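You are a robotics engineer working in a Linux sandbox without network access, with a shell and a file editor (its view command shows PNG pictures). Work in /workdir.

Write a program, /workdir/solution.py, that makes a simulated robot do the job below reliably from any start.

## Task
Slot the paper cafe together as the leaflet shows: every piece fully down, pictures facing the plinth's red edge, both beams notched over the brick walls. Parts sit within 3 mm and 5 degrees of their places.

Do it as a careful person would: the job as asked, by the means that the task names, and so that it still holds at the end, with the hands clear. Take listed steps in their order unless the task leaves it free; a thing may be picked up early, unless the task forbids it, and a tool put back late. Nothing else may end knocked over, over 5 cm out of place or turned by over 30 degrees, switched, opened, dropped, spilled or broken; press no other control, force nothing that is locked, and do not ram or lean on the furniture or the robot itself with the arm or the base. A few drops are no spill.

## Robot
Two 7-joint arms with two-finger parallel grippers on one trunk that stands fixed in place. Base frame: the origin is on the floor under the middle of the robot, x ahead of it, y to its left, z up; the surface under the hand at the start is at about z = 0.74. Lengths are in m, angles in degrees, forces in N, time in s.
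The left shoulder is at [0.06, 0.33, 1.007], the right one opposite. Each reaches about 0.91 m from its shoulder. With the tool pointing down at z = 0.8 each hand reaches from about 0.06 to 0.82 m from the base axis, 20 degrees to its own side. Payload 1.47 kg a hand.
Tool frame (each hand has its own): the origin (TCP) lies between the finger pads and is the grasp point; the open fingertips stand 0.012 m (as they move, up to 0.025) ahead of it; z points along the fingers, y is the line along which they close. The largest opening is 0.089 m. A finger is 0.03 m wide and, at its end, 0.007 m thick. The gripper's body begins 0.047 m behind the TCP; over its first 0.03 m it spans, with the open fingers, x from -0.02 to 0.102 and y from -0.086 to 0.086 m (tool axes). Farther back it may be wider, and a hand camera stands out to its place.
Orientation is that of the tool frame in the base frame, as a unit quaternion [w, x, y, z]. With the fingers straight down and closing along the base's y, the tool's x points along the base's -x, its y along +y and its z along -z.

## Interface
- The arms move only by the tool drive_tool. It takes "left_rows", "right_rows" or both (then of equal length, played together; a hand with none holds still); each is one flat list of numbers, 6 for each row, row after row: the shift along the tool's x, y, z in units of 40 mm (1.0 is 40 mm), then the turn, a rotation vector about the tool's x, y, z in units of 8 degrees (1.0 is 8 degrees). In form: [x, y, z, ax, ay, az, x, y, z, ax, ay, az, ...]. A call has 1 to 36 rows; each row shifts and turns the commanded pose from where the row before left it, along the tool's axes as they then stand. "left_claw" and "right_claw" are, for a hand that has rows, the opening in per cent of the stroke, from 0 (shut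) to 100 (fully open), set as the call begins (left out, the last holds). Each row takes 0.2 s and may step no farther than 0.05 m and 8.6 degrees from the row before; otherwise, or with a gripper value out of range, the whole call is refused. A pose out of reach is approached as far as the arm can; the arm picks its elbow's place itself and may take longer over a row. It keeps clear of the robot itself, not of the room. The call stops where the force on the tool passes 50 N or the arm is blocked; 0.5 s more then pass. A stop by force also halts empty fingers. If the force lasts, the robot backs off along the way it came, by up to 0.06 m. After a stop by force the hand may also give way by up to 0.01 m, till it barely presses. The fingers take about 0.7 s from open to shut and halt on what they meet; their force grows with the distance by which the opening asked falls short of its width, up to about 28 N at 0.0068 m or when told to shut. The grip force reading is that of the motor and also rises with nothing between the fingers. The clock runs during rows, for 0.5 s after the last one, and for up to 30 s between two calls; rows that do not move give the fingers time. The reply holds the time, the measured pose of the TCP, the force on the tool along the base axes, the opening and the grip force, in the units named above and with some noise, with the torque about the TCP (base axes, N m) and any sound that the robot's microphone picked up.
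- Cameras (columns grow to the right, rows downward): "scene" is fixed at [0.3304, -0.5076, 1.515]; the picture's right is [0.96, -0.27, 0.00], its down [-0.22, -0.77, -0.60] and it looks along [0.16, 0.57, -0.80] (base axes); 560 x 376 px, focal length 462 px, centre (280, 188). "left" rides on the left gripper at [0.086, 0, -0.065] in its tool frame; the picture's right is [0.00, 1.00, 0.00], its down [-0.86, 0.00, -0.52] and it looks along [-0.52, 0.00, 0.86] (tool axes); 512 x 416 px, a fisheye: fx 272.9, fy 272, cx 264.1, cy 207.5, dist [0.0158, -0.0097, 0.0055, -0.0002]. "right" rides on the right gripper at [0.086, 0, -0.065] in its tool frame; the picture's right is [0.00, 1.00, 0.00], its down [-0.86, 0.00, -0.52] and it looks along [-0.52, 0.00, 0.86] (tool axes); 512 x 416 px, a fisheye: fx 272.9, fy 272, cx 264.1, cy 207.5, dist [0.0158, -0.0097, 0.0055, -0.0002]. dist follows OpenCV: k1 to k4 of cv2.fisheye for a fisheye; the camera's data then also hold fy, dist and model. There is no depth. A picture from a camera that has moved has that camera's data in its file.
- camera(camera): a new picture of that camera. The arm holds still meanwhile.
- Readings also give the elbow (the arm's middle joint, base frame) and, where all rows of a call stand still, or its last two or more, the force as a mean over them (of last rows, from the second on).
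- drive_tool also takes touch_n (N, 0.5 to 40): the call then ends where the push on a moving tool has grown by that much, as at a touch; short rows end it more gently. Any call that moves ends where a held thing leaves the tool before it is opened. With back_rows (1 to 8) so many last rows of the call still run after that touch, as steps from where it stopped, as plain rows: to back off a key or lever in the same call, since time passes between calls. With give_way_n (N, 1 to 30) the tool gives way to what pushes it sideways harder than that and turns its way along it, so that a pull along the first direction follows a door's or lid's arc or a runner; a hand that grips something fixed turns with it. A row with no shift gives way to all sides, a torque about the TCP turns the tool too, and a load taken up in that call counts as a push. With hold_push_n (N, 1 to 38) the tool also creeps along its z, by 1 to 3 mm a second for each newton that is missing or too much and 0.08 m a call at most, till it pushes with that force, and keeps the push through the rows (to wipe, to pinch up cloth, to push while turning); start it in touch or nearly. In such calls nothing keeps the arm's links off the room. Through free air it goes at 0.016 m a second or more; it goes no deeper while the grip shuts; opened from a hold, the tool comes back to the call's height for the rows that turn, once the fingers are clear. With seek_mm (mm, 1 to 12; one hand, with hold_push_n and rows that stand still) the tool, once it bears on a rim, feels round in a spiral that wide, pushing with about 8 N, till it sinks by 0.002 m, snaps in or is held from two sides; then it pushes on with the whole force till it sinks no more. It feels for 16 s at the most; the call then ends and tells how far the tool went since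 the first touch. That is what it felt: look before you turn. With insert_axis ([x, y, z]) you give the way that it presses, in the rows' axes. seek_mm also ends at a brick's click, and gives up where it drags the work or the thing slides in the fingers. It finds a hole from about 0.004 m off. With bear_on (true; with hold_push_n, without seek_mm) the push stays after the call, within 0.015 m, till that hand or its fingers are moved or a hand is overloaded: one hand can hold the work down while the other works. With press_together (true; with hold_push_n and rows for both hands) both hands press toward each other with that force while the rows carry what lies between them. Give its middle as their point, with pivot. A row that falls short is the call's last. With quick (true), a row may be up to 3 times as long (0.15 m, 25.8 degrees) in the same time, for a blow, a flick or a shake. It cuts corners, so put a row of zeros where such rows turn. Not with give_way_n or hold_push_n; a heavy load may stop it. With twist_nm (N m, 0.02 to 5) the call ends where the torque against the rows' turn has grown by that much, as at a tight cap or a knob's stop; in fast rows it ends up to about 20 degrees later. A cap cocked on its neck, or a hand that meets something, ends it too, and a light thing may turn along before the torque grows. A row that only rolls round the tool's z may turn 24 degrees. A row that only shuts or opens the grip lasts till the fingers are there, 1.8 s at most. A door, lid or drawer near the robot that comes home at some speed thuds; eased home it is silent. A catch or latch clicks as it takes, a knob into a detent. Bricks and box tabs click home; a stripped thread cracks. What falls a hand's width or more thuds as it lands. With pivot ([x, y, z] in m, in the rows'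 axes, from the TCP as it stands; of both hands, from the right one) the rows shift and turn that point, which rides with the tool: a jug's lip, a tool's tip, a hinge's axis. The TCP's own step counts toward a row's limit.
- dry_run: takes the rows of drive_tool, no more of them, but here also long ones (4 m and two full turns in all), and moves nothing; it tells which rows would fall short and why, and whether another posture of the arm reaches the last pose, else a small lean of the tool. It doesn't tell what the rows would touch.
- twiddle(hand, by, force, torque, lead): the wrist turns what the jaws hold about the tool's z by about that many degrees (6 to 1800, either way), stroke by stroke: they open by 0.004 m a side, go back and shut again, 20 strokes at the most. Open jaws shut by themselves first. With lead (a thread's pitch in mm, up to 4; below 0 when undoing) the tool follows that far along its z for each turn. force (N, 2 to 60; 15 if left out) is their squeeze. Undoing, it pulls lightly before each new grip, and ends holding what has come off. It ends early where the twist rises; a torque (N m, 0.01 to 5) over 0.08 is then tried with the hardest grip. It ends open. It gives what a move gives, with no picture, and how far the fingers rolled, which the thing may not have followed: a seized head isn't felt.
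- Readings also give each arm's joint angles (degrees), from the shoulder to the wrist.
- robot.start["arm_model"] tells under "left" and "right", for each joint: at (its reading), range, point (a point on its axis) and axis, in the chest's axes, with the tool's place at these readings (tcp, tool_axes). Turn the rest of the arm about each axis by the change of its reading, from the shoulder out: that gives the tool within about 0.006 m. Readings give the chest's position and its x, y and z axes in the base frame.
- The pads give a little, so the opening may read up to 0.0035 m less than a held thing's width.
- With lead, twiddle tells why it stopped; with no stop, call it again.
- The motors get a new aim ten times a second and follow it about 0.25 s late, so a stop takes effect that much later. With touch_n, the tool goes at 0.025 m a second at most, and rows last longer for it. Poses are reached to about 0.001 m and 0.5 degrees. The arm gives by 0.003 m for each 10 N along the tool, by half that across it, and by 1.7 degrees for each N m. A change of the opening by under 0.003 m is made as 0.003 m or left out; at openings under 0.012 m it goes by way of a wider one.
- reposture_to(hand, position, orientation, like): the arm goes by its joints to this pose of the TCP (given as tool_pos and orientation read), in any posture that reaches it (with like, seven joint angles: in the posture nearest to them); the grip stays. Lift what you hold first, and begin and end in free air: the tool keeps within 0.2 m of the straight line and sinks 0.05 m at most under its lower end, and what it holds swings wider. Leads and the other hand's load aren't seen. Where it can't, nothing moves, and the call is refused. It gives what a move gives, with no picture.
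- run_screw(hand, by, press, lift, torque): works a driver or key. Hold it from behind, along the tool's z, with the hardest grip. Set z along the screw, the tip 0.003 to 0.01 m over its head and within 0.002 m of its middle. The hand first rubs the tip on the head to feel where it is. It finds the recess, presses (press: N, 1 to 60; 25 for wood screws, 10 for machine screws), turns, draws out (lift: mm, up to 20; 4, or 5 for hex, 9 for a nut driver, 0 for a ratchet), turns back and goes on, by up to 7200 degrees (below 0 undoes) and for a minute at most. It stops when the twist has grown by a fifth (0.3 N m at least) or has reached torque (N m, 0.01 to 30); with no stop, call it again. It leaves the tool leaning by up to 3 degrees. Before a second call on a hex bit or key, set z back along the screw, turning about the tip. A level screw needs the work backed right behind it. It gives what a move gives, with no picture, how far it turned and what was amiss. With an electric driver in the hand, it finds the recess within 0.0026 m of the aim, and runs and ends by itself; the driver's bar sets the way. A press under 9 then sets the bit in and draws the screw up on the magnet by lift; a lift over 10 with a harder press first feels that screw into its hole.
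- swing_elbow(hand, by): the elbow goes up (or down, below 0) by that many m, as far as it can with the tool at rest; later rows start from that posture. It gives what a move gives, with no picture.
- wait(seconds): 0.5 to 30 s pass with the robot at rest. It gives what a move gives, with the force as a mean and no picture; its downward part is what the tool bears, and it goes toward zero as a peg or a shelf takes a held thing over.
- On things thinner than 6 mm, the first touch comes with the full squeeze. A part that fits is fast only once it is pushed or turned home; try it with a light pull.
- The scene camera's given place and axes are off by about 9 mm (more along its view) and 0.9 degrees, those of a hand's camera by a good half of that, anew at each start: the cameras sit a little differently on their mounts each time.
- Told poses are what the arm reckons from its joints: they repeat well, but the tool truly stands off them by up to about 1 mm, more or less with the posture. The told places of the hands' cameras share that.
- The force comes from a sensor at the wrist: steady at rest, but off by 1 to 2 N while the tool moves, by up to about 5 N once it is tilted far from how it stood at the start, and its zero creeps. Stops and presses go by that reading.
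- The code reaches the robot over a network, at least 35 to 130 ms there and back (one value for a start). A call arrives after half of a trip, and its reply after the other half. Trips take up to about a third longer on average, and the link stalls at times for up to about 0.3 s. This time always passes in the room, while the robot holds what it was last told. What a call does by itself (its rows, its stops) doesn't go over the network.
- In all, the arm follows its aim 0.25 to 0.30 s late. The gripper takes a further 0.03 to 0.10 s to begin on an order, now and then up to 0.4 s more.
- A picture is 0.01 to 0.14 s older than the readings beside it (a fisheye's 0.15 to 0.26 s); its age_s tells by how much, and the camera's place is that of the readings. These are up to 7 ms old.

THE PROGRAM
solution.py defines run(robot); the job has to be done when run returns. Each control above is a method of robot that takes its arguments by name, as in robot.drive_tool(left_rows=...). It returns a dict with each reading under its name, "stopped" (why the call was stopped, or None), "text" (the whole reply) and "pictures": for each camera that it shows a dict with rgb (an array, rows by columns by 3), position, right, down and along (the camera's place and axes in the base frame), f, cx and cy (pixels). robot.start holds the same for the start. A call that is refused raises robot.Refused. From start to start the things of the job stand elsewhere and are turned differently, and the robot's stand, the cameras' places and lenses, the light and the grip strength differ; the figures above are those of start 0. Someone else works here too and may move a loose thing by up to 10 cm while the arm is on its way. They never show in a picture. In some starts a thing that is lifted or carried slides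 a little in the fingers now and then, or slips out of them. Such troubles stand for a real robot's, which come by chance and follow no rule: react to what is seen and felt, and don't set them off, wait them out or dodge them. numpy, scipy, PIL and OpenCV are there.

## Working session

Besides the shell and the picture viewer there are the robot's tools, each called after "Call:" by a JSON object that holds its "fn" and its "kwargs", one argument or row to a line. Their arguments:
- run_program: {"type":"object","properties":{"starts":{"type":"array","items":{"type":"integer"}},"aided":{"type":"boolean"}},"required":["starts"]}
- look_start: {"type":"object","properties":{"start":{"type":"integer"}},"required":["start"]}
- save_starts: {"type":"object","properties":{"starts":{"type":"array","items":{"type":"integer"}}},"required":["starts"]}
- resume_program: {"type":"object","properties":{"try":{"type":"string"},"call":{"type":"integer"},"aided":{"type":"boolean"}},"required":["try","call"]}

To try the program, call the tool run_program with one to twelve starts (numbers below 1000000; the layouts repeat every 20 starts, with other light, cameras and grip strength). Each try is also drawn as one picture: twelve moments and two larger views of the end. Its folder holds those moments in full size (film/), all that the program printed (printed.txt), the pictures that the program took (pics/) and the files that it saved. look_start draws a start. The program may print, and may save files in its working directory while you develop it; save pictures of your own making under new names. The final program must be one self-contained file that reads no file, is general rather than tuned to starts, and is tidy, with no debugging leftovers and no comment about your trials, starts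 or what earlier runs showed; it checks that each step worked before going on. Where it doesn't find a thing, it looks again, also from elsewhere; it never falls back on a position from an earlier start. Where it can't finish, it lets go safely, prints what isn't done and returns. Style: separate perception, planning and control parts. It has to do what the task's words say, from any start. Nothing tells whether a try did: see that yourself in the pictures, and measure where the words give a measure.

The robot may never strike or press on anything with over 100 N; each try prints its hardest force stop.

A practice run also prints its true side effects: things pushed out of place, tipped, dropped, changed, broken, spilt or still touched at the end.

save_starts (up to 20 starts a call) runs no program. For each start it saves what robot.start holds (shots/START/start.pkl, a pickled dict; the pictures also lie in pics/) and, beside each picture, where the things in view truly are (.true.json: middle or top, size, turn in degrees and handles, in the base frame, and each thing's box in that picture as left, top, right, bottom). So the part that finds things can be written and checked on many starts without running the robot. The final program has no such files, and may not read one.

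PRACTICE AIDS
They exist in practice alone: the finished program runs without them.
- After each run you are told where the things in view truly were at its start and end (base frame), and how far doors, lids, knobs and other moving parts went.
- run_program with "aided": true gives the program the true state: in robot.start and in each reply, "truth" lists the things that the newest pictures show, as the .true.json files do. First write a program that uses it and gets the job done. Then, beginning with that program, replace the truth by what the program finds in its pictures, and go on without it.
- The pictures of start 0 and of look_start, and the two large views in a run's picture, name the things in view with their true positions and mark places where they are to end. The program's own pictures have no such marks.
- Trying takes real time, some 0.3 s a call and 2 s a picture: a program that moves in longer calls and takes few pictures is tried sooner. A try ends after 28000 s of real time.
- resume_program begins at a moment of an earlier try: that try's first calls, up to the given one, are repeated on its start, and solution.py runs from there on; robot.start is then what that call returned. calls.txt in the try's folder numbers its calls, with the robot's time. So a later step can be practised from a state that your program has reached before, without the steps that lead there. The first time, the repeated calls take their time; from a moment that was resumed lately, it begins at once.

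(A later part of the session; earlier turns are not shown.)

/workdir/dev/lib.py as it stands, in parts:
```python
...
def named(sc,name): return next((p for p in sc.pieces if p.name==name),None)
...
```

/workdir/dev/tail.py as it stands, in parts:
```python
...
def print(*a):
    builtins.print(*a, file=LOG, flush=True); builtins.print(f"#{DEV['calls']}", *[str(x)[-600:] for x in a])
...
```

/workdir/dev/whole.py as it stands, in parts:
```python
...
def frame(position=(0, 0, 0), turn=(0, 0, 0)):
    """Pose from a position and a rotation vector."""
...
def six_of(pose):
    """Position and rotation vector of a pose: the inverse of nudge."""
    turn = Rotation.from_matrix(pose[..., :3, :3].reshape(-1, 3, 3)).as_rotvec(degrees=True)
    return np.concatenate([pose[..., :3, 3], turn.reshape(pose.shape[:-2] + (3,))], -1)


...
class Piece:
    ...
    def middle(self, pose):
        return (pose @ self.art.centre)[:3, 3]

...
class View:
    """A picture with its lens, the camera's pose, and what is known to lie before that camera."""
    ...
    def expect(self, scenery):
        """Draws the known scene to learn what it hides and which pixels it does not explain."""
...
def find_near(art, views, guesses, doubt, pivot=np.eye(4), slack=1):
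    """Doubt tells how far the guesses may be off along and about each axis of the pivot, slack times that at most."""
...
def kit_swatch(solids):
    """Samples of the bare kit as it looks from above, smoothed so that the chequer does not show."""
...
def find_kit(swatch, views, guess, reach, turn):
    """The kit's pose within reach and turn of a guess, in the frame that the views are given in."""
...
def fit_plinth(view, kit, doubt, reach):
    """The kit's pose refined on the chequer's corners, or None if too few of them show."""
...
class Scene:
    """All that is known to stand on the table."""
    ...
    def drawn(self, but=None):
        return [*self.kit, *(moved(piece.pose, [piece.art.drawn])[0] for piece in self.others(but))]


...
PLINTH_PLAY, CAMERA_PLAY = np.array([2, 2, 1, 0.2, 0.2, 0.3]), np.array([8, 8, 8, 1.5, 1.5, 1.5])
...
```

```bash
cd /workdir; cat dev/lib.py; cat src/3_perception.py
```

```text
import glob, pickle, time, sys
src=''.join(open(f).read() for f in sorted(glob.glob('/workdir/src/[1-9]_*.py')))
open('/workdir/dev/whole.py','w').write(src)
sys.path.insert(0,'/workdir/dev')
from whole import *
np.set_printoptions(precision=2, suppress=True, linewidth=200)
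def mm(T): T=T.copy(); T[:3,3]*=1000; return T
def tool_of(r,arm):
    w,x,y,z=r[arm+'_orientation']; return frame(np.multiply(r[arm+'_tool_pos'],1000),Rotation.from_quat([x,y,z,w]).as_rotvec(degrees=True))
KEY={'espresso':'espresso machine','dresser':'dresser','plant':'pot plant','counter':'counter','bluechair':'blue chair','table':'round table','redchair':'red chair','flowers':'flower box','chalkboard':'chalkboard','striped':'striped wall','brickL':'left brick wall','brickR':'right brick wall','bunting':'bunting beam','awning':'awning beam'}
RAILAT={'espresso':(30,-175),'dresser':(30,-265),'counter':(30,255),'plant':(30,160),'bluechair':(-45,160),'table':(-45,290),'chalkboard':(-45,222),'redchair':(-45,-165),'flowers':(-45,-270),'striped':(127,0),'brickL':(120,222),'brickR':(120,-222),'bunting':(-110,222),'awning':(-110,-222)}
def outline(img,view,art,pose,col=(0,255,0),k=1):
    cs,_=cv2.findContours(art.mask,cv2.RETR_EXTERNAL,cv2.CHAIN_APPROX_NONE)
    c=cs[0][::4,0]/art.SCALE-(art.width/2,0)
    z=1.5*np.sign((inv(pose)@view.pose)[2,3])
    uv=view.pixels(carry(inv(view.pose)@pose,vector(c[:,0],c[:,1],z)))
    cv2.polylines(img,[np.int32((uv+.5)*k*8)],True,col,1,cv2.LINE_AA,3)
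def load_view(d):
    pic=dict(rgb=d['rgb'],f=d['focal'][0],fy=d['focal'][1],cx=d['centre'][0],cy=d['centre'][1],model='fisheye',dist=list(d['dist'][:4][::-1]),right=[1,0,0],down=[0,1,0],along=[0,0,1],position=[0,0,0])
    v=View(pic); v.pose=d['pose']; return v
def hands_of(d):
    return [s for a in d['arms'] for s in moved(a['pose'],hand_solids(a['gap']),1.5)]
def scene_of(d):
    sc=Scene()
    for p in sc.pieces: p.pose=d['pieces'][p.name]
    return sc
def named(sc,name): return next((p for p in sc.pieces if p.name==name),None)
def expected_view(d):
    v=load_view(d); sc=scene_of(d); v.hands=hands_of(d); v.expect(sc.drawn(named(sc,d['sought']))); return v,sc
def panel(v):
    nov=cv2.cvtColor(np.uint8(v.novelty*255),cv2.COLOR_GRAY2RGB); nov[v.depth==0]=(255,0,0)
    return np.uint8(v.rgb),nov
def save(name,rows):
    cv2.imwrite('/workdir/view/'+name+'.png',np.vstack([np.hstack(r) for r in rows])[:,:,::-1])
def views_of(run): return pickle.load(open(glob.glob(f'/workdir/runs/{run}*/views.pkl')[0],'rb'))
def true_rail(p):
    key={v:k for k,v in KEY.items()}[p.name]; x,y=RAILAT[key]; return shift(x,y,BOARD_TOP)@STANDING
def unwarp(v,art,pose,k=4,pad=4):
    xs=np.arange(-art.width/2-pad,art.width/2+pad,1/k); ys=np.arange(art.height+pad,-pad,-1/k)
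    z=1.5*np.sign((inv(pose)@v.pose)[2,3])
    P=vector(*np.meshgrid(xs,ys),z); uv=v.pixels(carry(inv(v.pose)@pose,P))
    return np.uint8(lookup(v.rgb,uv))
def drawing(art,k=4,pad=4):
    xs=np.arange(-art.width/2-pad,art.width/2+pad,1/k); ys=np.arange(art.height+pad,-pad,-1/k)
    uv=vector(*np.meshgrid((xs+art.width/2)*art.SCALE,ys*art.SCALE))
    return lookup(art.picture*art.mask[...,None],uv)
def fit_h(rows):
    W=max(sum(i.shape[1] for i in r) for r in rows); out=[]
    for r in rows:
        H=max(i.shape[0] for i in r); row=np.hstack([np.pad(i,((0,H-i.shape[0]),(0,0),(0,0))) for i in r]); out.append([np.pad(row,((0,0),(0,W-row.shape[1]),(0,0)))])
    return out
class Stub:
    def __init__(s,a,side,sc):
        s.side=side; s.name='left' if side>0 else 'right'; s.kit=a['kit']; s.mount=a['mount']; s.pose=a['pose']; s.gap=a['gap']; s.grip=a['grip']; s.held=named(sc,a['held']); s.chest=shift(z=1007); s.width=s.gap
    shoulder,home,columns,load=Arm.shoulder,Arm.home,Arm.columns,Arm.load
def stubs(d):
    sc=scene_of(d); sc.unsurveyed=[]; L,R=Stub(d['arms'][0],1,sc),Stub(d['arms'][1],-1,sc); L.other,R.other=R,L
    return sc,Planner(sc),L,R


# ---------------------------------------------------------------------------------------------
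# Perception: pictures are compared with a model of the scene
# ---------------------------------------------------------------------------------------------

OPPONENT = np.float32([[1 / 3, 1, 0.5], [1 / 3, -1, 0.5], [1 / 3, 0, -1]])
PIECE_TOLERANCE, SCENE_TOLERANCE = np.float32([0.24, 0.14, 0.14]), np.float32([0.25, 0.07, 0.08])
SHADE, HUE_LIMIT = np.float32([1, -0.1, -0.05]), 0.06


def tones(rgb):
    """Log brightness and two log hues, so that light and shade only add a constant."""
    return np.log(np.asarray(rgb, np.float32) + 40) @ OPPONENT


def mismatch(difference, tolerance):
    """From 0 for equal tones to 1 for unrelated ones."""
    squared = np.square(difference) @ tolerance ** -2
    return squared / (squared + 1)


class View:
    """A picture with its lens, the camera's pose, and what is known to lie before that camera."""

    def __init__(self, picture):
        self.rgb = np.asarray(picture['rgb'], np.float32)
        self.focal = np.float32([picture['f'], picture.get('fy', picture['f'])])
        self.centre = np.float32([picture['cx'], picture['cy']])
        self.fisheye = picture.get('model') == 'fisheye'
        self.distortion = np.float32([*picture['dist'][::-1], 1]) if self.fisheye else None
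        axes = Rotation.from_matrix(np.column_stack([picture[key] for key in ('right', 'down', 'along')]))
        self.told = frame(np.multiply(picture['position'], 1000), axes.as_rotvec(degrees=True))
        self.pose, self.hands = self.told, []
        self.tones = [tones(cv2.GaussianBlur(self.rgb, (0, 0), blur)) for blur in (0.5, 2.2)]
        self.lit = self.tones[1][..., 0] > np.log(42)
        self.depth = np.float32(1e5) * self.lit
        self.novelty = np.full(self.depth.shape, 0.7, np.float32)

    def pixels(self, points):
        """Projects points that are given in the camera's frame."""
        radius = np.hypot(points[..., 0], points[..., 1]) + 1e-6
        if self.fisheye:
            angle = np.arctan2(radius, points[..., 2])
            scale = angle * np.polyval(self.distortion, angle * angle) / radius
        else:
            scale = 1 / np.maximum(points[..., 2], 1e-3)
        return points[..., :2] * scale[..., None] * self.focal + self.centre

    def rays(self, pixels):
        """Directions, in the fisheye camera's frame, of pixels."""
        plane = (pixels - self.centre) / self.focal
        radius = angle = norm(plane, axis=-1, keepdims=True) + 1e-9
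        for _ in range(3):
            angle = radius / np.polyval(self.distortion, angle * angle)
        return np.concatenate([plane / radius * np.sin(angle), np.cos(angle)], -1)

    def expect(self, scenery):
        """Draws the known scene to learn what it hides and which pixels it does not explain."""
        height, width = self.depth.shape
        rays = self.rays(vector(*np.meshgrid(range(width), range(height)))).reshape(-1, 3) @ self.pose[:3, :3].T
        depth, colours, faces, upward = render([TABLE, *scenery, *self.hands], self.pose[:3, 3], rays)
        seen, expected, known = self.tones[0].reshape(-1, 3), tones(colours), np.isfinite(colours[:, 0])
        cast = np.median((seen - expected)[known & upward], 0) if (known & upward).sum() > 1000 else 0
        self.tones = [image - np.float32(cast) for image in self.tones]
        seen = self.tones[0].reshape(-1, 3)
        for face in np.unique(faces[known & ~upward]):
            pixels = np.nonzero(faces == face)[0]
            expected[pixels] += np.clip(np.median(seen[pixels] - expected[pixels], 0), (-1, -0.1, -0.1), 0.2)
        spots = self.pose[:3, 3] + depth[:, None] * rays
        table = ~known & (abs(spots - (0, 0, TABLE_TOP)) < (210, 400, 0.1)).all(-1)
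        expected[~known] = np.median(seen[table], 0) if table.any() else tones(WHITE)
        seen, expected = self.tones[0], expected.reshape(height, width, 3)
        shadowed = tones(0.55 * np.maximum(np.exp(expected @ inv(OPPONENT)) - 40, 0))
        low, high = cv2.erode(expected, np.ones((5, 5))), cv2.dilate(expected, np.ones((5, 5)))
        depth_of_shadow = np.clip((low - seen)[..., :1] / np.maximum((expected - shadowed)[..., :1], 0.01), 0, 1)
        seen = seen + depth_of_shadow * (expected - shadowed)
        excess = seen - np.clip(seen, low - np.float32([0.03, 0.03, 0.03]), high + np.float32([0.05, 0.03, 0.03]))
        contrast = cv2.morphologyEx(self.tones[0][..., 0], cv2.MORPH_GRADIENT, np.ones((7, 7)))
        edges = ((high - low)[..., 0] > 0.2) & (cv2.erode(known.reshape(height, width) * 1.0, np.ones((5, 5))) > 0)
        missing = np.clip(1 - 3 * contrast / np.clip((high - low)[..., 0], 1e-3, 0.4), 0, 1) * edges
        self.novelty = np.maximum(mismatch(excess, SCENE_TOLERANCE), missing)
        chequer = (abs(spots - (4, 0, 0)) < (66, 87, 0.01)).all(-1)
        landmarks = edges.ravel() & ~chequer & (abs(spots[:, :2]) < (90, 130)).all(-1)
        self.landmarks = rays[landmarks], self.novelty.ravel()[landmarks]
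        self.depth = np.float32(depth.reshape(height, width)) * self.lit
        self.familiar = (known | table).reshape(height, width)

    def misfit(self, loose):
        """The share of the edges round the plinth that don't show where they should, but for those behind solids."""
        rays, novelty = self.landmarks
        bare = render(loose, self.pose[:3, 3], rays)[0] > 1e5
        return novelty[bare].sum() / (bare.sum() + 500)


def lookup(image, pixels, how=cv2.INTER_LINEAR):
    return cv2.remap(image, np.ascontiguousarray(pixels, np.float32), None, how)


def render(solids, origin, rays):
    """For each ray: how far it goes, the colour (NaN if unpainted) and number of the face it meets,
    and whether that face looks up."""
    depth, colours = np.full(len(rays), 1e6), np.full((len(rays), 3), np.nan)
    faces, upward = np.zeros(len(rays), int), np.zeros(len(rays), bool)
    for number, solid in enumerate(solids):
        towards = solid.pose[:3, 3] - origin
        beyond = towards @ towards - solid.half @ solid.half
        near = np.nonzero(rays @ towards > (np.sqrt(beyond) if beyond > 0 else -np.inf))[0]
        distance, points = strike(solid, origin, rays[near])
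        hit = distance < depth[near]
        near, distance, points = near[hit], distance[hit], points[hit]
        paint = np.nan if solid.paint is None else solid.paint
        if callable(paint):
            paint = paint(points * 0.9999)
            hit = np.isfinite(paint[:, 0])
            near, distance, points, paint = near[hit], distance[hit], points[hit], paint[hit]
        axis = (abs(points) - solid.half).argmax(-1)
        depth[near], colours[near], faces[near] = distance, paint, 3 * number + axis
        upward[near] = abs(solid.pose[2, axis]) > 0.9
    return depth, colours, faces, upward


def overlay(swatch, poses, view):
    """Lays a swatch over a picture at each pose. For each sample: its pixel, its share of the picture (a full
    view from 200 mm counts as one), its tones, and by how much the pixel's tones differ, shade aside."""
    seen = inv(view.pose) @ poses
    facing = -(seen[:, :3, 2] * seen[:, :3, 3]).sum(-1)
    spots = carry(np.float32(seen @ shift(z=np.sign(facing) * swatch.relief)), np.float32(swatch.points))
    pixels, distance = view.pixels(spots), np.sqrt(np.square(spots) @ np.ones(3, np.float32))
    area = np.float32(abs(facing)[:, None] / len(swatch.points)) / distance * (200 / np.maximum(distance, 150)) ** 2
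    area *= lookup(view.depth, pixels, cv2.INTER_NEAREST) > distance - 1.5
    expected = tones(swatch.colours)[(facing > 0).astype(int)]
    difference = lookup(view.tones[swatch.soft], pixels) - expected
    inner = (area * swatch.inside)[:, None]
    shade = inner @ difference / (inner.sum(-1, keepdims=True) + 1e-9)
    light = shade[..., :1] * SHADE
    return pixels, area, expected, difference - light - np.clip(shade - light, -HUE_LIMIT, HUE_LIMIT)


def weigh(swatch, poses, views, presumption=0):
    """For each pose: by how much the swatch explains the pixels it covers better than the known scene does,
    and stands out from those around it. A presumption that the thing is there discounts the known scene."""
    gain = np.zeros(len(poses))
    for view, first in itertools.product(views, range(0, len(poses), 400)):
        pixels, area, _, difference = overlay(swatch, poses[first:first + 400], view)
        wrong, novelty = mismatch(difference, PIECE_TOLERANCE), np.maximum(lookup(view.novelty, pixels), presumption)
        gain[first:first + 400] += (area * np.where(swatch.inside, novelty - wrong, wrong - 0.55)).sum(-1)
    return gain


class Sighting(namedtuple('Sighting', 'pose gain cover likeness')):
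    """A fitted pose. Cover tells how much of the thing shows, likeness how well that agrees with its model."""

    def sure(self, least_cover=0.06, least_likeness=0.58):
        return self.likeness > least_likeness and self.gain > 0.06 * self.cover and self.cover > least_cover


def likeness(area, inside, expected, difference):
    """A print is judged by its correlation with the picture, a plain face by its evenness and its outline."""
    inner, outer = (area * part / (area @ part + 1e-9) for part in (inside, ~inside))
    drawn = (expected - inner @ expected) / PIECE_TOLERANCE
    seen, wrong = drawn + difference / PIECE_TOLERANCE, mismatch(difference, PIECE_TOLERANCE)
    shared, pattern, scatter = (inner @ (a * b).sum(-1) for a, b in ((drawn, seen), (drawn, drawn), (seen, seen)))
    return shared / np.sqrt(pattern * scatter) if pattern > 0.3 else 0.35 + (outer - inner) @ wrong


def sighting(swatch, pose, views, gain):
    overlays = [[part[0] for part in overlay(swatch, pose[None], view)[1:]] for view in views]
    cover = np.array([area @ swatch.inside for area, _, _ in overlays]) + 1e-9
    alike = [likeness(area, swatch.inside, *rest) for area, *rest in overlays]
    return Sighting(pose, gain, cover.sum(), np.average(alike, weights=cover))


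def vacant(art, pose, views):
    """Whether the views show the known background where a cutout should be."""
    cover = novelty = 0
    for view in views:
        pixels, area, _, _ = overlay(art.rough, pose[None], view)
        cover, novelty = cover + area.sum(), novelty + (area * lookup(view.novelty, pixels)).sum()
    return cover > 0.25 and novelty < 0.22 * cover


def climb(score, poses, spread, pivot, rounds, brood, keep):
    """Improves the best few poses by ever smaller random steps about a pivot. Returns them, best first."""
    scores = score(poses)
    best = np.argsort(-scores)[:keep]
    poses, scores = poses[best], scores[best]
    rows = np.arange(len(poses))
    for scale in np.geomspace(1, 0.1, rounds):
        steps = RANDOM.normal(size=(len(poses), brood, 6)) * spread * scale
        trials = poses[:, None] @ pivot @ nudge(steps * (RANDOM.random(steps.shape) < 0.7)) @ inv(pivot)
        tried = score(trials.reshape(-1, 4, 4)).reshape(len(poses), brood)
        winners = tried.argmax(1)
        better = tried[rows, winners] > scores
        poses[better], scores[better] = trials[rows, winners][better], tried[rows, winners][better]
    return poses[np.argsort(-scores)]


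def distance_to(solids, points):
    """Distance of points from the nearest solid, negative inside it."""
    nearest = np.full(points.shape[:-1], 50, np.float32)
    for solid in solids:
        beyond = abs(carry(np.float32(inv(solid.pose)), points)) - np.float32(solid.half)
        nearest = np.minimum(nearest, np.maximum(np.maximum(beyond[..., 0], beyond[..., 1]), beyond[..., 2]))
    return nearest


class Matcher:
    """Scores poses of one cutout in some views, less a penalty for those that it can hardly be in."""

    def __init__(self, art, views, penalty, presumption):
        self.art, self.views, self.penalty, self.presumption = art, views, penalty, presumption

    def score(self, swatch, poses):
        return weigh(swatch, poses, self.views, self.presumption) - len(self.views) * self.penalty(poses)

    def rough(self, poses):
        return self.score(self.art.rough, poses)

    def fine(self, poses):
        return self.score(self.art.fine, poses)

    def polish(self, poses, freedom, pivot):
        """The best of some roughly right poses, fitted closely along the free axes."""
        spread = np.array([1, 1, 1, 2, 2, 1.5]) * (np.asarray(freedom) > 0)
        poses = climb(self.fine, poses, 1.5 * spread, pivot, 8, 16, 4)
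        poses = climb(self.fine, poses, 0.7 * spread, pivot, 12, 30, 1)
        return sighting(self.art.fine, poses[0], self.views, self.fine(poses)[0])


def find_near(art, views, guesses, doubt, pivot=np.eye(4), slack=1):
    """Doubt tells how far the guesses may be off along and about each axis of the pivot, slack times that at most."""
    guesses, doubt = np.reshape(guesses, (-1, 4, 4)), np.array(doubt)
    to_first = inv(guesses[0] @ pivot)
    spanned = six_of(to_first @ guesses @ pivot)

    def out_of_bounds(poses):
        offsets = six_of(to_first @ poses @ pivot)
        excess = np.maximum(spanned.min(0) - offsets, offsets - spanned.max(0)) - slack * doubt - 0.2
        return 0.1 * np.maximum(excess, 0).sum(-1)

    matcher = Matcher(art, views, out_of_bounds, 0.6)
    steps = nudge(RANDOM.uniform(-1, 1, (800 // len(guesses), 1, 6)) * doubt)
    poses = (guesses @ pivot @ steps @ inv(pivot)).reshape(-1, 4, 4)
    poses = climb(matcher.rough, poses, np.minimum(doubt / 2, 4), pivot, 6, 16, 12)
    return matcher.polish(np.concatenate([guesses, poses]), doubt, pivot)


def find_in_rails(art, views, taken):
    """The cutout stands in a rail, beside the solids that are already taken."""
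    def overleaning(poses):
        return 0.1 * np.maximum(np.degrees(abs(poses[:, 2, 2])) - LEAN - 1, 0)

    places = np.array([shift(x, y + along, BOARD_TOP) @ STANDING for x, y, half in RAILS
                       for along in np.arange(-half, half, 3)])
    places = places[distance_to(taken, carry(places, art.rough.points)).min(-1) > 0]
    matcher, freedom = Matcher(art, views, overleaning, 0.6), np.array([2, 0, 0, 2, 0, 0])
    return matcher.polish(climb(matcher.rough, places, freedom, np.eye(4), 4, 10, 24), freedom, np.eye(4))


def unrest(art, poses, supports, slots):
    """How far poses are from resting on the supports, or in a slot, without sinking in or toppling."""
    points = carry(np.float32(poses), np.float32(art.rim))
    distance, lowered = distance_to(supports, points), distance_to(supports, points - np.float32(2 * UP))
    in_slot = distance_to(slots, points) < 1
    distance[in_slot], lowered[in_slot] = THICKNESS / 2, 0
    clear, sunk = np.maximum(distance - 2.5, 0), np.clip(1.2 - distance, 0, 3).mean(-1)
    afloat = (clear + 5 * np.maximum(lowered - distance + 1, 0)).min(-1)
    spread = (points - carry(poses, art.balance)) @ np.float32(COMPASS.T)
    toppling = -(spread - 6 * clear[..., None]).max(1).min(-1) * ~in_slot.any(-1)
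    return 0.15 * sunk + 0.008 * np.minimum(afloat, 20) + 0.003 * np.clip(toppling - 3, 0, 30)


def find_anywhere(art, views, supports, slots, around, radius, hints):
    """The cutout may lie in any pose within the radius of a place. Hints are poses that are worth trying."""
    matcher = Matcher(art, views, lambda poses: unrest(art, poses, supports, slots), 0)
    centre, size = art.centre, max(art.width, art.height)
    middles = likely_spots(views, around, radius, size, 9000)
    poses = frame(middles, Rotation.random(len(middles), RANDOM).as_rotvec(degrees=True))
    heading, flip, *slope = RANDOM.uniform((0, 0, -12, -12), (360, 2, 12, 12), (len(middles) // 3, 4)).T
    poses[::3] = frame(middles[::3], vector(*slope, 0)) @ spin(z=heading) @ spin(y=180 * np.floor(flip))
    poses[1::3] = frame(middles[1::3], vector(*slope, 0)) @ spin(z=heading) @ STANDING
    spread = np.array([size / 10 + 3, size / 10 + 3, 4, 12, 12, 12])
    poses = climb(matcher.rough, poses @ inv(centre), spread, centre, 8, 8, 240)
    poses = distinct(climb(matcher.rough, poses, spread / 2, centre, 8, 16, 60), centre, 6)
    flip, roll = combinations((0, 180), range(0, 360, 90))
    poses = np.array([*poses, hints[0]])[:, None] @ centre @ spin(y=flip) @ spin(z=roll) @ inv(centre)
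    poses = distinct(climb(matcher.rough, poses.reshape(-1, 4, 4), spread * 0.6, centre, 14, 16, 56), centre, 6)
    return max((matcher.polish(pose[None], np.ones(6), centre) for pose in [*poses, *hints]), key=attrgetter('gain'))


def likely_spots(views, around, radius, size, count):
    """Random spots, most of them where every view shows something unexplained."""
    steps = np.arange(-radius, radius, 4.0)
    x, y, z = np.meshgrid(around[0] + steps, around[1] + steps, np.arange(TABLE_TOP, 115, 4.0), indexing='ij')
    spots = vector(x, y, z).reshape(len(steps), -1, 3)
    votes = np.zeros(spots.shape[:2])
    for view in views:
        seen = carry(inv(view.pose), spots)
        pixels = view.pixels(seen)
        in_sight = lookup(view.depth, pixels, cv2.INTER_NEAREST) > norm(seen, axis=-1)
        votes += in_sight * (lookup(cv2.GaussianBlur(view.novelty, (0, 0), size / 12), pixels) - 0.1)
    odds = np.maximum(votes.ravel(), 1e-3) ** 4
    return spots.reshape(-1, 3)[RANDOM.choice(len(odds), count, p=odds / odds.sum())]


def distinct(poses, centre, count):
    kept = [poses[0]]
    for pose in poses:
        distance, angle = apart(np.array(kept) @ centre, pose @ centre)
        if len(kept) < count and ((distance > 8) | (angle > 25)).all():
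            kept.append(pose)
    return np.array(kept)


def kit_swatch(solids):
    """Samples of the bare kit as it looks from above, smoothed so that the chequer does not show."""
    x, y = np.meshgrid(np.arange(-140, 151, 2.0), np.arange(-326, 327, 2.0))
    spots = vector(x, y, -1e5).reshape(-1, 3)
    depth, colours, _, _ = render(solids, np.array([0, 0, 1e5]), unit(spots))
    spots = unit(spots) * depth[:, None] + (0, 0, 1e5)
    colours = cv2.GaussianBlur(colours.reshape(x.shape + (3,)), (0, 0), 1.5).reshape(-1, 3)
    odds = np.where((abs(spots[:, :2]) < (90, 107)).all(-1), 4.0, 1.0)
    chosen = RANDOM.choice(len(spots), 700, p=odds / odds.sum())
    return Swatch(spots[chosen], np.float32([colours[chosen]] * 2), np.ones(len(chosen), bool), 0, True)


def find_kit(swatch, views, guess, reach, turn):
    """The kit's pose within reach and turn of a guess, in the frame that the views are given in."""
    count = int(np.clip(reach * reach * turn / 400, 300, 30000))
    poses = guess @ nudge(RANDOM.uniform(-1, 1, (count, 6)) * (reach, reach, 0, 0, 0, turn))
    sparse = swatch._replace(points=swatch.points[:150], colours=swatch.colours[:, :150], inside=swatch.inside[:150])
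    for samples, spread, effort in ((sparse, (15, 15, 0, 0, 0, 6), (6, 12, 80)),
                                    (swatch, (6, 6, 3, 0, 0, 2), (12, 20, 5))):
        poses = climb(lambda tried: weigh(samples, tried, views), poses, np.array(spread), np.eye(4), *effort)
    return sighting(swatch, poses[0], views, weigh(swatch, poses[:1], views)[0])


def chequer_corners(view, kit, reach):
    """The chequer's corners (on the plinth, in the picture) within reach of where the kit's pose puts them."""
    grain, half, slack = 0.4, 11, int(reach / 0.4)
    signs = np.sign(np.arange(-half, half + 1, dtype=np.float32))
    template = cv2.GaussianBlur(np.outer(signs, signs), (0, 0), 1.5)
    steps = np.arange(-half - slack, half + slack + 1) * grain
    patch, to_camera = vector(*np.meshgrid(steps, steps, indexing='ij'), 0), inv(view.pose) @ kit
    grey, corners, found = view.rgb.mean(-1), [], []
    for i, j in itertools.product(range(-4, 5), range(-5, 6)):
        corner = vector(i, j, 0) * SQUARE
        scores = cv2.matchTemplate(lookup(grey, view.pixels(carry(to_camera, patch + corner))),
                                   template * (-1) ** (i + j), cv2.TM_CCOEFF_NORMED)
        a, b = np.unravel_index(scores.argmax(), scores.shape)
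        if scores[a, b] > 0.88 and 0 < min(a, b) and max(a, b) < 2 * slack:
            offset = vector(a + summit(*scores[a - 1:a + 2, b]), b + summit(*scores[a, b - 1:b + 2]), slack)
            corners.append(corner)
            found.append(corner + (offset - slack) * grain)
    return np.reshape(corners, (-1, 3)), view.pixels(carry(to_camera, np.reshape(found, (-1, 3))))


def summit(before, middle, after):
    return 0.5 * (before - after) / (before - 2 * middle + after - 1e-9)


def fit_plinth(view, kit, doubt, reach):
    """The kit's pose refined on the chequer's corners, or None if too few of them show."""
    for slack in (reach, 1.6):
        corners, pixels = chequer_corners(view, kit, slack)
        if len(corners) < 8:
            return None

        def residuals(steps):
            errors = view.pixels(carry(inv(view.pose) @ kit @ nudge(steps * doubt), corners)) - pixels
            return np.r_[errors.ravel() / 0.2, steps]

        fit = least_squares(residuals, np.zeros(6), loss='soft_l1')
        kit = kit @ nudge(fit.x * doubt)
    return kit if np.median(abs(fit.fun)) < 1.5 else None


def calibrate(mount, kit, sightings):
    """A camera's pose on its hand and the kit's pose, from tool poses and the kit as seen at each."""
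    def solution(x):
        return mount @ nudge(x[:6]), kit @ nudge(np.r_[x[6:9], 0, 0, x[9]])

    def residuals(x):
        camera, plinth = solution(x)
        errors = six_of(np.array([inv(plinth) @ tool @ camera @ seen for tool, seen in sightings]))
        return np.r_[(errors / (0.25, 0.25, 0.25, 0.15, 0.15, 0.08)).ravel(), x[:6] / (6, 6, 6, 0.7, 0.7, 0.7)]

    return solution(least_squares(residuals, np.zeros(10), loss='soft_l1', f_scale=2).x)
```

```bash
cd /workdir; sed -n 1,60p src/2_kit.py | cut -c1-160; echo ...; sed -n 160,245p src/2_kit.py; cat src/5_control.py
```

```text
# ---------------------------------------------------------------------------------------------
# The kit: what the pieces look like, where the leaflet puts them, and the board that holds them
# ---------------------------------------------------------------------------------------------

WHITE, GREY, BLACK, CREAM = (176, 168, 151), (146, 146, 141), (38, 36, 33), (172, 155, 116)
RED, PINK, PLUM, YELLOW, ORANGE = (140, 45, 41), (172, 98, 108), (140, 66, 82), (172, 135, 41), (135, 62, 38)
GREEN, TEAL, BLUE, SKY = (62, 99, 50), (40, 90, 82), (52, 71, 110), (122, 146, 158)
BROWN, TAN, UMBER, BRICK = (92, 55, 38), (118, 82, 46), (56, 40, 32), (140, 68, 36)
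KRAFT, MAT, TILE, SAND = (160, 132, 90), (51, 67, 84), (198, 184, 154), (152, 126, 84)

THICKNESS, TAB_DEPTH, NOTCH_DEPTH, SQUARE = 3, 12, 10, 15
LEAN = 3  # the most that a slot or a rail lets a piece lean
RAIL_TOP, BOARD_TOP, TABLE_TOP = -5, -16, -27
RAILS = [(x, side * 222, 98) for x in (-110, -45, 30, 120) for side in (1, -1)] + [(127, 0, 80)]
STANDING = spin(z=-90) @ spin(x=90)


def rect(colour, left, right, bottom, top):
    return colour, [(left, bottom), (right, bottom), (right, top), (left, top)]


def oval(colour, x, y, across, up=None):
    angles = np.radians(np.arange(0, 360, 15))
    return colour, vector(x + across * np.cos(angles), y + (up or across) * np.sin(angles))


def mug(colour, x, y):
    return colour, [(x - 4.5, y), (x + 4.5, y), (x + 3.4, y + 1.5), (x + 4.4, y + 9.5), (x - 4.4, y + 9.5),
                    (x - 3.4, y + 1.5)]


def mirrored(points):
    return [(-x, y) for x, y in points]


def symmetric(right_half):
    return right_half + mirrored(right_half[::-1])


def notch(x, mouth, floor):
    lead = (mouth + floor) / 2
    return [(x + 4.5, mouth), (x + 2, lead), (x + 2, floor), (x - 2, floor), (x - 2, lead), (x - 4.5, mouth)]


class Artwork:
    """A cutout's outline and print as a picture, and weighted samples of it for matching."""
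    SCALE = 4

    def __init__(self, tab, outline, shapes, both_sides=False):
        self.tab, self.both_sides = tab, both_sides
        self.width, self.height = 2 * max(abs(x) for x, _ in outline), max(y for _, y in outline)
        if tab:
            outline = [(1.5 - tab / 2, 0), (tab / 2 - 1.5, 0), (tab / 2, 2), (tab / 2, TAB_DEPTH), *outline,
                       (-tab / 2, TAB_DEPTH), (-tab / 2, 2)]
        size = int(self.height * self.SCALE) + 1, int(self.width * self.SCALE) + 1
        self.picture, self.mask = np.full(size + (3,), WHITE, np.uint8), np.zeros(size, np.uint8)
        for canvas, layers in ((self.picture, shapes), (self.mask, [(1, outline)])):
            for colour, points in layers:
...
        oval(UMBER, 0, 96, 10), oval(WHITE, 0, 96, 8.4)])
    bunting = Artwork(0, symmetric(beam), [
        rect(SKY, -91, 91, 0, 27),
        *((colour, [(x - 6, 23.2), (x + 6, 23.2), (x, 6)]) for colour, x in zip(flags, range(-70, 71, 14)))], True)
    awning = Artwork(0, symmetric(beam + [(28.5, 27), (22, 33), (12, 36.8), (4, 38)]), [
        *(rect(RED, x, x + 9.8, 0, 27) for x in range(-95, 95, 20)), oval(UMBER, 0, 22, 29, 15)])
    bricks, tabbed, notched = brick_wall(), -TAB_DEPTH, 100 - 2 * NOTCH_DEPTH
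    return [Piece(name, art, frame((x, y, z), (0, 0, yaw)) @ STANDING) for name, art, x, y, z, yaw in (
        ('espresso machine', espresso, 36, 36, tabbed, 0), ('dresser', dresser, 36, -34, tabbed, 0),
        ('pot plant', plant, 9, -52, tabbed, 0), ('counter', counter, 9, 20, tabbed, 0),
        ('blue chair', chair(BLUE, -1), -19, -37, tabbed, 0), ('round table', table, -19, -2, tabbed, 0),
        ('red chair', chair(RED, 1), -19, 33, tabbed, 0),
        ('flower box', flowers, -52, 50, tabbed, 0), ('chalkboard', chalkboard, -52, -54, tabbed, 0),
        ('striped wall', striped, 64, 0, tabbed, 0),
        ('left brick wall', bricks, 0, 80, tabbed, 90), ('right brick wall', bricks, 0, -80, tabbed, -90),
        ('bunting beam', bunting, 40, 0, notched, 0), ('awning beam', awning, -40, 0, notched, 0))]


class Piece:
    """A cutout: its seat, its pose (None while that is unknown) and where it was last known to be."""

    def __init__(self, name, art, seat):
        self.name, self.art, self.seat = name, art, seat
        self.seats = [seat, seat @ spin(y=180)] if art.both_sides else [seat]
        self.depth = TAB_DEPTH if art.tab else 2 * NOTCH_DEPTH
        self.slot = moved(seat, [box((-art.tab / 2, art.tab / 2), (0, TAB_DEPTH + 2), (-2, 2))])[0]
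        self.pose, self.last_pose, self.attempts, self.failed_grasps = None, seat, 0, []

    def lose(self, pose):
        self.pose, self.last_pose = None, pose

    def middle(self, pose):
        return (pose @ self.art.centre)[:3, 3]

    def nearest_seat(self):
        return min(self.seats, key=lambda seat: apart(seat, self.pose)[1])

    def near_seat(self, pose, distance, angle):
        """Whether, at a pose, both ends of its foot lie within a distance and an angle of their places."""
        if pose is None:
            return False
        ends = shift(np.array([-0.5, 0.5]) * self.art.width)
        off, turned = apart(np.array(self.seats)[:, None] @ ends, pose @ ends)
        return ((off < distance) & (turned < angle)).all(-1).any()

    def in_slot(self):
        return self.near_seat(self.pose, 7, 9)

    def seated(self):
        """Fully down in its place. The lean that a slot then allows is within the job's limits."""
        return self.near_seat(self.pose, 2.2, 4.5)

    def in_rail(self):
        x, y, z = self.pose[:3, 3]
        standing = self.pose[2, 1] > 0.98 and abs(self.pose[0, 2]) > 0.98 and abs(z - BOARD_TOP) < 3
        return standing and any(abs(x - rail_x) < 5 and abs(y - rail_y) < half for rail_x, rail_y, half in RAILS)

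    def upright(self):
        """Its pose without the slight lean and turn that the play of a rail or a slot allows."""
        normal, rim = self.pose[:3, 2], carry(self.pose, self.art.rim)
        swing = swing_to(normal, max(COMPASS[::3], key=normal.dot))
        foot = rim[rim[:, 2] < rim[:, 2].min() + 1].mean(0)
        return frame(foot, swing * (norm(swing) < 9)) @ frame(-foot) @ self.pose


def kit_solids(pieces):
    """The plinth, the board with its rails and brackets, and the table."""
    def floor(points):
        light = np.floor(points[:, :2] / SQUARE).sum(-1, keepdims=True) % 2 == 0
        colours = np.where(points[:, :1] < -66, RED, np.where(light, TILE, SAND))
        colours[points[:, 2] < 7.99] = UMBER
        colours[distance_to([piece.slot for piece in pieces], points * (1, 1, 0)) < 0] = BLACK
        return colours

    solids = [box((-75, 75), (-92, 92), (BOARD_TOP, 0), floor),
              box((-140, 150), (-325, 325), (BOARD_TOP - 1, BOARD_TOP), MAT),
              box((-145, 155), (-330, 330), (TABLE_TOP, BOARD_TOP - 0.1), KRAFT)]
    for (x, y, half), side in itertools.product(RAILS, (1, -1)):
        solids.append(box((x + 2 * side, x + 8 * side), (y - half, y + half), (BOARD_TOP, RAIL_TOP), KRAFT))
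    for x, y in itertools.product((1, -1), (1, -1)):
        solids.append(box((58 * x, 81 * x), (75 * y, 98 * y), (BOARD_TOP, -8), KRAFT))
    return solids


TABLE = box((-600, 600), (-700, 700), (TABLE_TOP - 40, TABLE_TOP))
LEAFLET, = moved(frame((258, 0, TABLE_TOP), (0, 28, 0)), [box((0, 300), (-400, 400), (0, 330))])


# ---------------------------------------------------------------------------------------------
# Control: one arm's moves, each checked against its readings
# ---------------------------------------------------------------------------------------------

CLEAR_HEIGHT, ARM_ERROR = 230, np.array([0.8, 0.8, 0.8, 0.3, 0.3, 0.3])
POSTURE = [0, -30, 0, 135, 0, 70, -130]
COLUMNS = [box((-20, 140), (250 * side, 410 * side), (-300, 100)) for side in (1, -1)]  # under the shoulders


class Setback(Exception):
    """A step did not work. What is known of the scene has been updated, and the job can go on."""


class Shortfall(Setback):
    """An arm met nothing, but did not get where it was sent."""


class Brush(Setback):
    """The robot stopped an empty hand for a dropped load: it brushed something, or the other hand lost its hold."""


class Arm:
    """An arm with its hand and camera. Poses are in the kit's frame, as this arm's own camera finds it."""

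    def __init__(self, robot, name, readings):
        self.robot, self.name, self.readings = robot, name, readings
        self.side = 1 if name == 'left' else -1
        self.other, self.held, self.grip, self.width, self.tries = None, None, None, 0, 0
        self.kit, self.chest = np.eye(4), frame(np.multiply(readings['chest position'], 1000))
        self.mount = inv(self.measured()) @ View(robot.start['pictures'][name]).told
        self.take_bearings()

    def read(self, key):
        return np.array(self.readings[f'{self.name}_{key}'], float)

    def measured(self):
        turn = Rotation.from_quat(np.roll(self.read('orientation'), -1)).as_rotvec(degrees=True)
        return frame(1000 * self.read('tool_pos'), turn)

    def take_bearings(self):
        """Rows count from the commanded pose, which isn't told: aim is an estimate of it, doubt its variance."""
        self.aim, self.doubt = self.measured(), 1.0

    def follow_kit(self, seen):
        """Takes over a sighting of the kit. What this arm's own errors can't explain holds for the other arm too."""
        change = six_of(seen) * (1, 1, 1, 0, 0, 1)
        excess = (change - np.clip(change, -ARM_ERROR, ARM_ERROR)) * (1, 1, 0, 0, 0, 1)
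        self.kit, self.other.kit = self.kit @ nudge(change), self.other.kit @ nudge(excess)

    @property
    def pose(self):
        return inv(self.kit) @ self.measured()

    @property
    def gap(self):
        return 1000 * float(self.read('finger_gap'))

    @property
    def load(self):
        """The pose of the piece in the hand."""
        return self.pose @ inv(self.grip)

    @property
    def pinching(self):
        """Whether the piece in the hand is held by its edges."""
        return self.width > 2 * THICKNESS

    @property
    def shoulder(self):
        return (inv(self.kit) @ self.chest @ shift(60, 330 * self.side))[:3, 3]

    @property
    def home(self):
        return inv(self.kit) @ self.chest @ frame((310, 370 * self.side, 30), (0, 0, 30 * self.side)) @ DOWN

    @property
    def columns(self):
        return moved(inv(self.kit) @ self.chest, COLUMNS)

    def rows(self, waypoints, step, turn=8.3, pause=1):
        at, rows = inv(self.kit) @ self.aim, []
        for leg in glide(self.shoulder, [at, *waypoints], step, turn):
            steps = six_of(inv(np.concatenate([at[None], leg[:-1]])) @ leg) / (40, 40, 40, 8, 8, 8)
            rows, at = [*rows, *steps, *np.zeros((pause, 6))], leg[-1]
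        return rows

    def can_follow(self, waypoints):
        try:
            reply = self.robot.dry_run(**{f'{self.name}_rows': np.ravel(self.rows(waypoints, 150, 40, 0)).tolist()})
        except self.robot.Refused:
            return False
        return 'fall short' not in reply['text']

    def play(self, rows, gap=None, touch=None):
        """Plays rows. Returns whether they ended at a touch; raises Setback at any other stop that matters."""
        if self.held and self.gap < 1.2:
            self.check_load()
        claw = None if gap is None else min(100 * gap / FULL_GAP, 100)
        options = {key: value for key, value in ((f'{self.name}_claw', claw), ('touch_n', touch)) if value is not None}
        for first in range(0, len(rows), 36):
            options[f'{self.name}_rows'] = np.ravel(rows[first:first + 36]).tolist()
            before = self.gap
            self.readings.update(self.robot.drive_tool(**options))
            stopped = self.readings['stopped'] or ''
            if stopped:
                self.take_bearings()
            if self.held and (self.gap < max(1.2, before - 6) or 'left the tool' in stopped):
                self.check_load()
            if 'left the tool' in stopped:
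                raise Brush('a hand lost touch with something')
            if stopped and not (touch and 'was asked' in stopped):
                raise Setback(f'the {self.name} arm was stopped: {stopped}')
            if stopped:
                return True
        return False

    def check_load(self):
        """Lets the fingers settle after they have lost their hold, and tells what has become of the piece."""
        self.readings.update(self.robot.wait(seconds=0.7))
        self.take_bearings()
        if self.gap > 1.8:
            raise Setback('it has turned in the fingers')
        self.held.lose(self.load)
        self.held = None
        raise Setback('it slipped out of the fingers')

    def drive(self, waypoints, step=45, gap=None, touch=None, pressing=False):
        """Goes through waypoints and makes sure that it has arrived. Returns whether it stopped at a touch."""
        if self.play(self.rows(waypoints, step, pause=0 if touch else 1), gap, touch):
            return True
        goal, before = self.kit @ waypoints[-1], self.aim
        distance, angle = apart(goal, self.measured())
        self.aim = goal
        if distance > (8 if pressing else 3) or angle > 3:
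            self.take_bearings()
            raise Shortfall(f'the {self.name} arm fell short of its goal')
        if not pressing:
            self.doubt += (apart(before, goal)[0] / 150) ** 2
            trust = self.doubt / (self.doubt + 1)
            self.aim = goal @ nudge(trust * six_of(inv(goal) @ self.measured()))
            self.doubt *= 1 - trust
        return False

    def step_by(self, offset, step, **options):
        return self.drive([frame(offset) @ inv(self.kit) @ self.aim], step, **options)

    def set_gap(self, gap):
        try:
            self.play(np.zeros((4, 6)), gap)
        except Brush:
            self.play(np.zeros((3, 6)), gap)

    def close_in(self, tool, grasp):
        """Brings the open fingers round a piece, gently. Returns whether they got there."""
        if grasp.width > THICKNESS:
            return self.feel_down(tool, grasp)
        if grasp.pitch:
            return self.scoop_up(tool, grasp)
        return not self.drive([tool], 5, touch=6) or apart(tool, self.pose)[0] < max(2, grasp.bite / 3)

    def feel_down(self, tool, grasp):
        """Sets the fingertips beside a flat piece, so that they just skim what it lies on as they shut."""
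        advance = fingertip(max(grasp.width, min(grasp.gap, FORWARD_GAP))) - fingertip(grasp.gap)
        path = tool @ shift(z=np.array([-5, advance + 3]))
        if self.drive(list(path), (4, 1.3), touch=4, pressing=True) and advance > 1.2:
            self.step_by((0.7 - advance) * tool[:3, 2], 2, pressing=True)
        return (inv(tool) @ self.pose)[2, 3] > -grasp.bite - 1.5

    def push(self, tool, step):
        """Sets the shut fingertips down beside a piece, just clear of what it lies on, and pushes it along."""
        touched = self.drive(list(shift(z=np.array([5, -2.5])) @ tool), (5, 1.3), touch=3, pressing=True)
        self.step_by((0, 0, 0.8 if touched else 2), 2, pressing=True)
        self.step_by(step, 3, touch=4, pressing=True)
        self.drive([frame(-PUSH_GAP * unit(step)) @ self.pose, shift(z=HOVER) @ self.pose], 10)

    def scoop_up(self, tool, grasp):
        """Slides one finger under an edge, clamps the edge, and tips the piece up until it lies along the fingers."""
        entry = approach(tool, grasp)[1]
        if self.drive([entry], 2, touch=4, pressing=True):
            if apart(entry, self.pose)[0] > 4:
                return False
            self.step_by(-tool[:3, 2], 2, pressing=True)
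        self.drive([self.pose @ along_piece(grasp, grasp.bite + 8)], 2, touch=4, pressing=True)
        self.set_gap(0)
        if self.gap < 1.8:
            return False
        self.drive(list(scoop(self.pose, grasp)), 6)
        return True

    def close_on(self, piece, grip, width):
        self.set_gap(0)
        if not max(1.8, width - 6) < self.gap < 1.06 * width + 2:
            return False
        self.held, self.grip, self.width, self.tries, piece.pose = piece, grip, self.gap, 0, None
        return True

    def release(self, gap):
        self.held = None
        self.set_gap(gap)

    def wound_up(self):
        return (abs(self.read('joint angles') - POSTURE)[[0, 2, 4]] > 50).any()

    def rise(self):
        """Goes straight up until it is clear of all that stands on the table."""
        self.play(self.rows([shift(z=max(CLEAR_HEIGHT - self.pose[2, 3], 0)) @ self.pose], 15))
        self.take_bearings()
        if self.pose[2, 3] < CLEAR_HEIGHT - 40:
            raise Setback(f'the {self.name} arm cannot rise')

    def unfold(self):
        """Goes home by its joints, into the elbow-up posture that the planner assumes, if the robot finds a way."""
        home = self.kit @ self.home
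        with suppress(self.robot.Refused):
            self.readings.update(self.robot.reposture_to(
                hand=self.name, position=(home[:3, 3] / 1000).tolist(), like=POSTURE,
                orientation=np.roll(Rotation.from_matrix(home[:3, :3]).as_quat(), 1).tolist()))
            self.take_bearings()

    def view(self):
        view = View(self.robot.camera(camera=self.name)['pictures'][self.name])
        view.pose = self.pose @ self.mount
        return view

    def lower(self, seat, path, step, touch):
        """Takes the held piece through poses relative to its seat, until it touches. Returns where its foot is."""
        self.drive(list(seat @ np.array(path) @ self.grip), step, touch=touch, pressing=True)
        return (inv(seat) @ self.load)[:3, 3]

    def insert(self, seat):
        """Feels the held piece's tab into its slot. Returns whether it has gone down."""
        misses = []
        for _ in range(5):
            along, over = next_poke(misses)
            above, inside, beyond = shift(along, np.array([TAB_DEPTH + 4, 6, -5]), over)
            if misses:
                self.drive([seat @ above @ self.grip], 10)
            foot = self.lower(seat, [above, inside, beyond], (5, 1.3, 2), 4.5)
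            if 2 < foot[1] < TAB_DEPTH - 1.5:
                foot = self.lower(seat, [beyond], 1.3, 7)
            if not 4.5 < foot[1] < TAB_DEPTH + 3:
                return -3.5 < foot[1] < 4.5
            misses.append(foot[[0, 2]])
        return False

    def straddle(self, seat, tops):
        """Notches the held beam over two walls whose tops stand off along it. The first wall is caught with the
        beam tilted and drawn into line with the second; then both are stood upright. Returns whether it is down."""
        (first, second), tilt = tops, spin(z=-3)
        path = [shift(first, 2 * NOTCH_DEPTH + 7) @ tilt, shift(first, 8.5) @ tilt, shift(second, 8.5) @ tilt,
                shift(second, 4), shift(0, 3), shift(0, -5)]
        foot = self.lower(seat, path, (5, 2, 2, 1.3, 1.5, 1.5), 3.5)
        if 2 < foot[1] < 4.5 or abs(foot[0]) > 1 and foot[1] < 4.5:
            foot = self.lower(seat, [shift(0, foot[1]), path[-1]], 1.3, 6)
        return -3.5 < foot[1] < 4.5
```

```bash
cd /workdir/dev; cat ../runs/037_start78/pics/450_left.json | head -c 700; echo; cat > m1.py <<'E'
from lib import *
import json
from PIL import Image
from multiprocessing import Pool
def load(f):
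    d=json.load(open(f[:-4]+'.json')); d['rgb']=np.array(Image.open(f).convert('RGB')); return View(d)
def work(a):
    run,kitxy=a; out=[]
    fs=[f for f in sorted(glob.glob(f'/workdir/runs/{run}/pics/*.png')) if 'scene' not in f][-26:]
    for f in fs:
        v=load(f); sc=Scene()
        for p in sc.pieces: p.pose=p.seat
        guess=frame((kitxy[0],kitxy[1],767))
        rough=find_kit(kit_swatch(sc.kit),[v],guess,8,1)
        kit=fit_plinth(v,rough.pose,CAMERA_PLAY,5)
        if kit is None: continue
        v.pose=inv(kit)@v.pose
        for name in ('striped wall','blue chair'):
            p=named(sc,name)
            for q in sc.pieces:
                if 'beam' in q.name or 'brick' in q.name: q.pose=None
            v.expect(sc.drawn(p))
            s=find_near(p.art,[v],p.seat,(1,0,0,5,0,0))
            if s.likeness>0.6 and s.cover>0.1:
                off=p.middle(s.pose)-p.middle(p.seat)
                out.append(f'{f[-13:]} {name[:7]} mid off {off} lean {six_of(inv(p.seat)@s.pose)[3]:.1f} like {s.likeness:.2f} cover {s.cover:.2f}')
    return run,out
if __name__=='__main__':
    jobs=[('036_start68',(570,60)),('037_start76',(470,60)),('037_start77',(421,-40)),('037_start78',(522,59)),('037_start79',(573,-140)),('037_start74',(522,-40))]
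    for run,out in Pool(6).map(work,jobs):
        print(run); print('\n'.join(o for o in out if 'striped' in o or '78' in run))
E
nproc; OMP_NUM_THREADS=1 timeout 550 python3 m1.py
```

```text
{"position": [0.2551, 0.0643, 1.0394], "right": [-0.5661, 0.738, -0.3673], "down": [0.4834, 0.6581, 0.5774], "along": [0.6677, 0.1494, -0.7293], "f": 272.9, "cx": 264.1, "cy": 207.5, "fy": 272.0, "dist": [0.0158, -0.0097, 0.0055, -0.0002], "model": "fisheye", "age_s": 0.18}
2
036_start68
/493_left.png striped mid off [-2.92  0.96 -0.08] lean 3.0 like 0.70 cover 0.18
/500_left.png striped mid off [-2.66  0.48 -0.06] lean 2.7 like 0.67 cover 0.22
037_start76
334_right.png striped mid off [ 2.37 -0.41 -0.05] lean -2.4 like 0.72 cover 0.56
/340_left.png striped mid off [ 2.63 -0.25 -0.06] lean -2.7 like 0.82 cover 0.27
347_right.png striped mid off [ 2.44  0.14 -0.05] lean -2.5 like 0.86 cover 0.24
/361_left.png striped mid off [ 1.74  1.14 -0.03] lean -1.8 like 0.65 cover 0.12
364_right.png striped mid off [ 2.42 -0.51 -0.05] lean -2.5 like 0.65 cover 0.45
368_right.png striped mid off [ 2.58  0.1  -0.06] lean -2.6 like 0.62 cover 0.44
037_start77
/365_left.png striped mid off [ 2.81 -0.03 -0.07] lean -2.9 like 0.81 cover 0.25
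371_right.png striped mid off [ 2.35  0.18 -0.05] lean -2.4 like 0.62 cover 0.29
388_right.png striped mid off [ 2.52  0.55 -0.06] lean -2.6 like 0.61 cover 0.35
037_start78
323_right.png blue ch mid off [-0.1  -0.01 -0.  ] lean 0.2 like 0.73 cover 0.21
327_right.png striped mid off [ 0.07 -0.3  -0.  ] lean -0.1 like 0.81 cover 0.49
327_right.png blue ch mid off [0.   0.06 0.  ] lean 0.0 like 0.73 cover 0.21
/334_left.png striped mid off [ 0.45 -0.56 -0.  ] lean -0.5 like 0.72 cover 0.25
/334_left.png blue ch mid off [ 0.46 -0.27 -0.  ] lean -1.0 like 0.82 cover 0.31
339_right.png striped mid off [-0.06 -0.1  -0.  ] lean 0.1 like 0.83 cover 0.25
339_right.png blue ch mid off [ 0.42  0.21 -0.  ] lean -0.9 like 0.83 cover 0.33
/353_left.png striped mid off [-0.79  1.2  -0.01] lean 0.8 like 0.64 cover 0.16
/353_left.png blue ch mid off [-0.48  1.2  -0.  ] lean 1.0 like 0.65 cover 0.21
364_right.png striped mid off [-0.06 -0.24 -0.  ] lean 0.1 like 0.74 cover 0.43
378_right.png blue ch mid off [-0.38  0.06 -0.  ] lean 0.8 like 0.61 cover 0.33
407_right.png blue ch mid off [ 0.08 -0.   -0.  ] lean -0.2 like 0.71 cover 0.32
416_right.png blue ch mid off [-0.09  0.   -0.  ] lean 0.2 like 0.70 cover 0.21
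/439_left.png blue ch mid off [-0.15  0.01 -0.  ] lean 0.3 like 0.63 cover 0.17
/457_left.png blue ch mid off [ 0.05 -0.15 -0.  ] lean -0.1 like 0.64 cover 0.21
037_start79
387_right.png striped mid off [ 0.31  0.56 -0.  ] lean -0.3 like 0.73 cover 0.18
405_right.png striped mid off [ 2.86  0.88 -0.07] lean -2.9 like 0.67 cover 0.38
417_right.png striped mid off [ 2.98  1.2  -0.08] lean -3.0 like 0.71 cover 0.20
/434_left.png striped mid off [ 2.88  0.13 -0.07] lean -3.0 like 0.64 cover 0.25
/464_left.png striped mid off [ 2.24  0.9  -0.04] lean -2.3 like 0.70 cover 0.21
037_start74
/382_left.png striped mid off [ 2.61  0.04 -0.06] lean -2.7 like 0.76 cover 0.32
/388_left.png striped mid off [ 3.06 -0.25 -0.08] lean -3.1 like 0.82 cover 0.27
394_right.png striped mid off [ 2.18  0.13 -0.04] lean -2.2 like 0.87 cover 0.23
420_right.png striped mid off [ 2.32  0.23 -0.05] lean -2.4 like 0.77 cover 0.51
435_right.png striped mid off [ 0.97  0.27 -0.01] lean -1.0 like 0.61 cover 0.11
467_right.png striped mid off [ 2.6   0.62 -0.06] lean -2.7 like 0.67 cover 0.59
```

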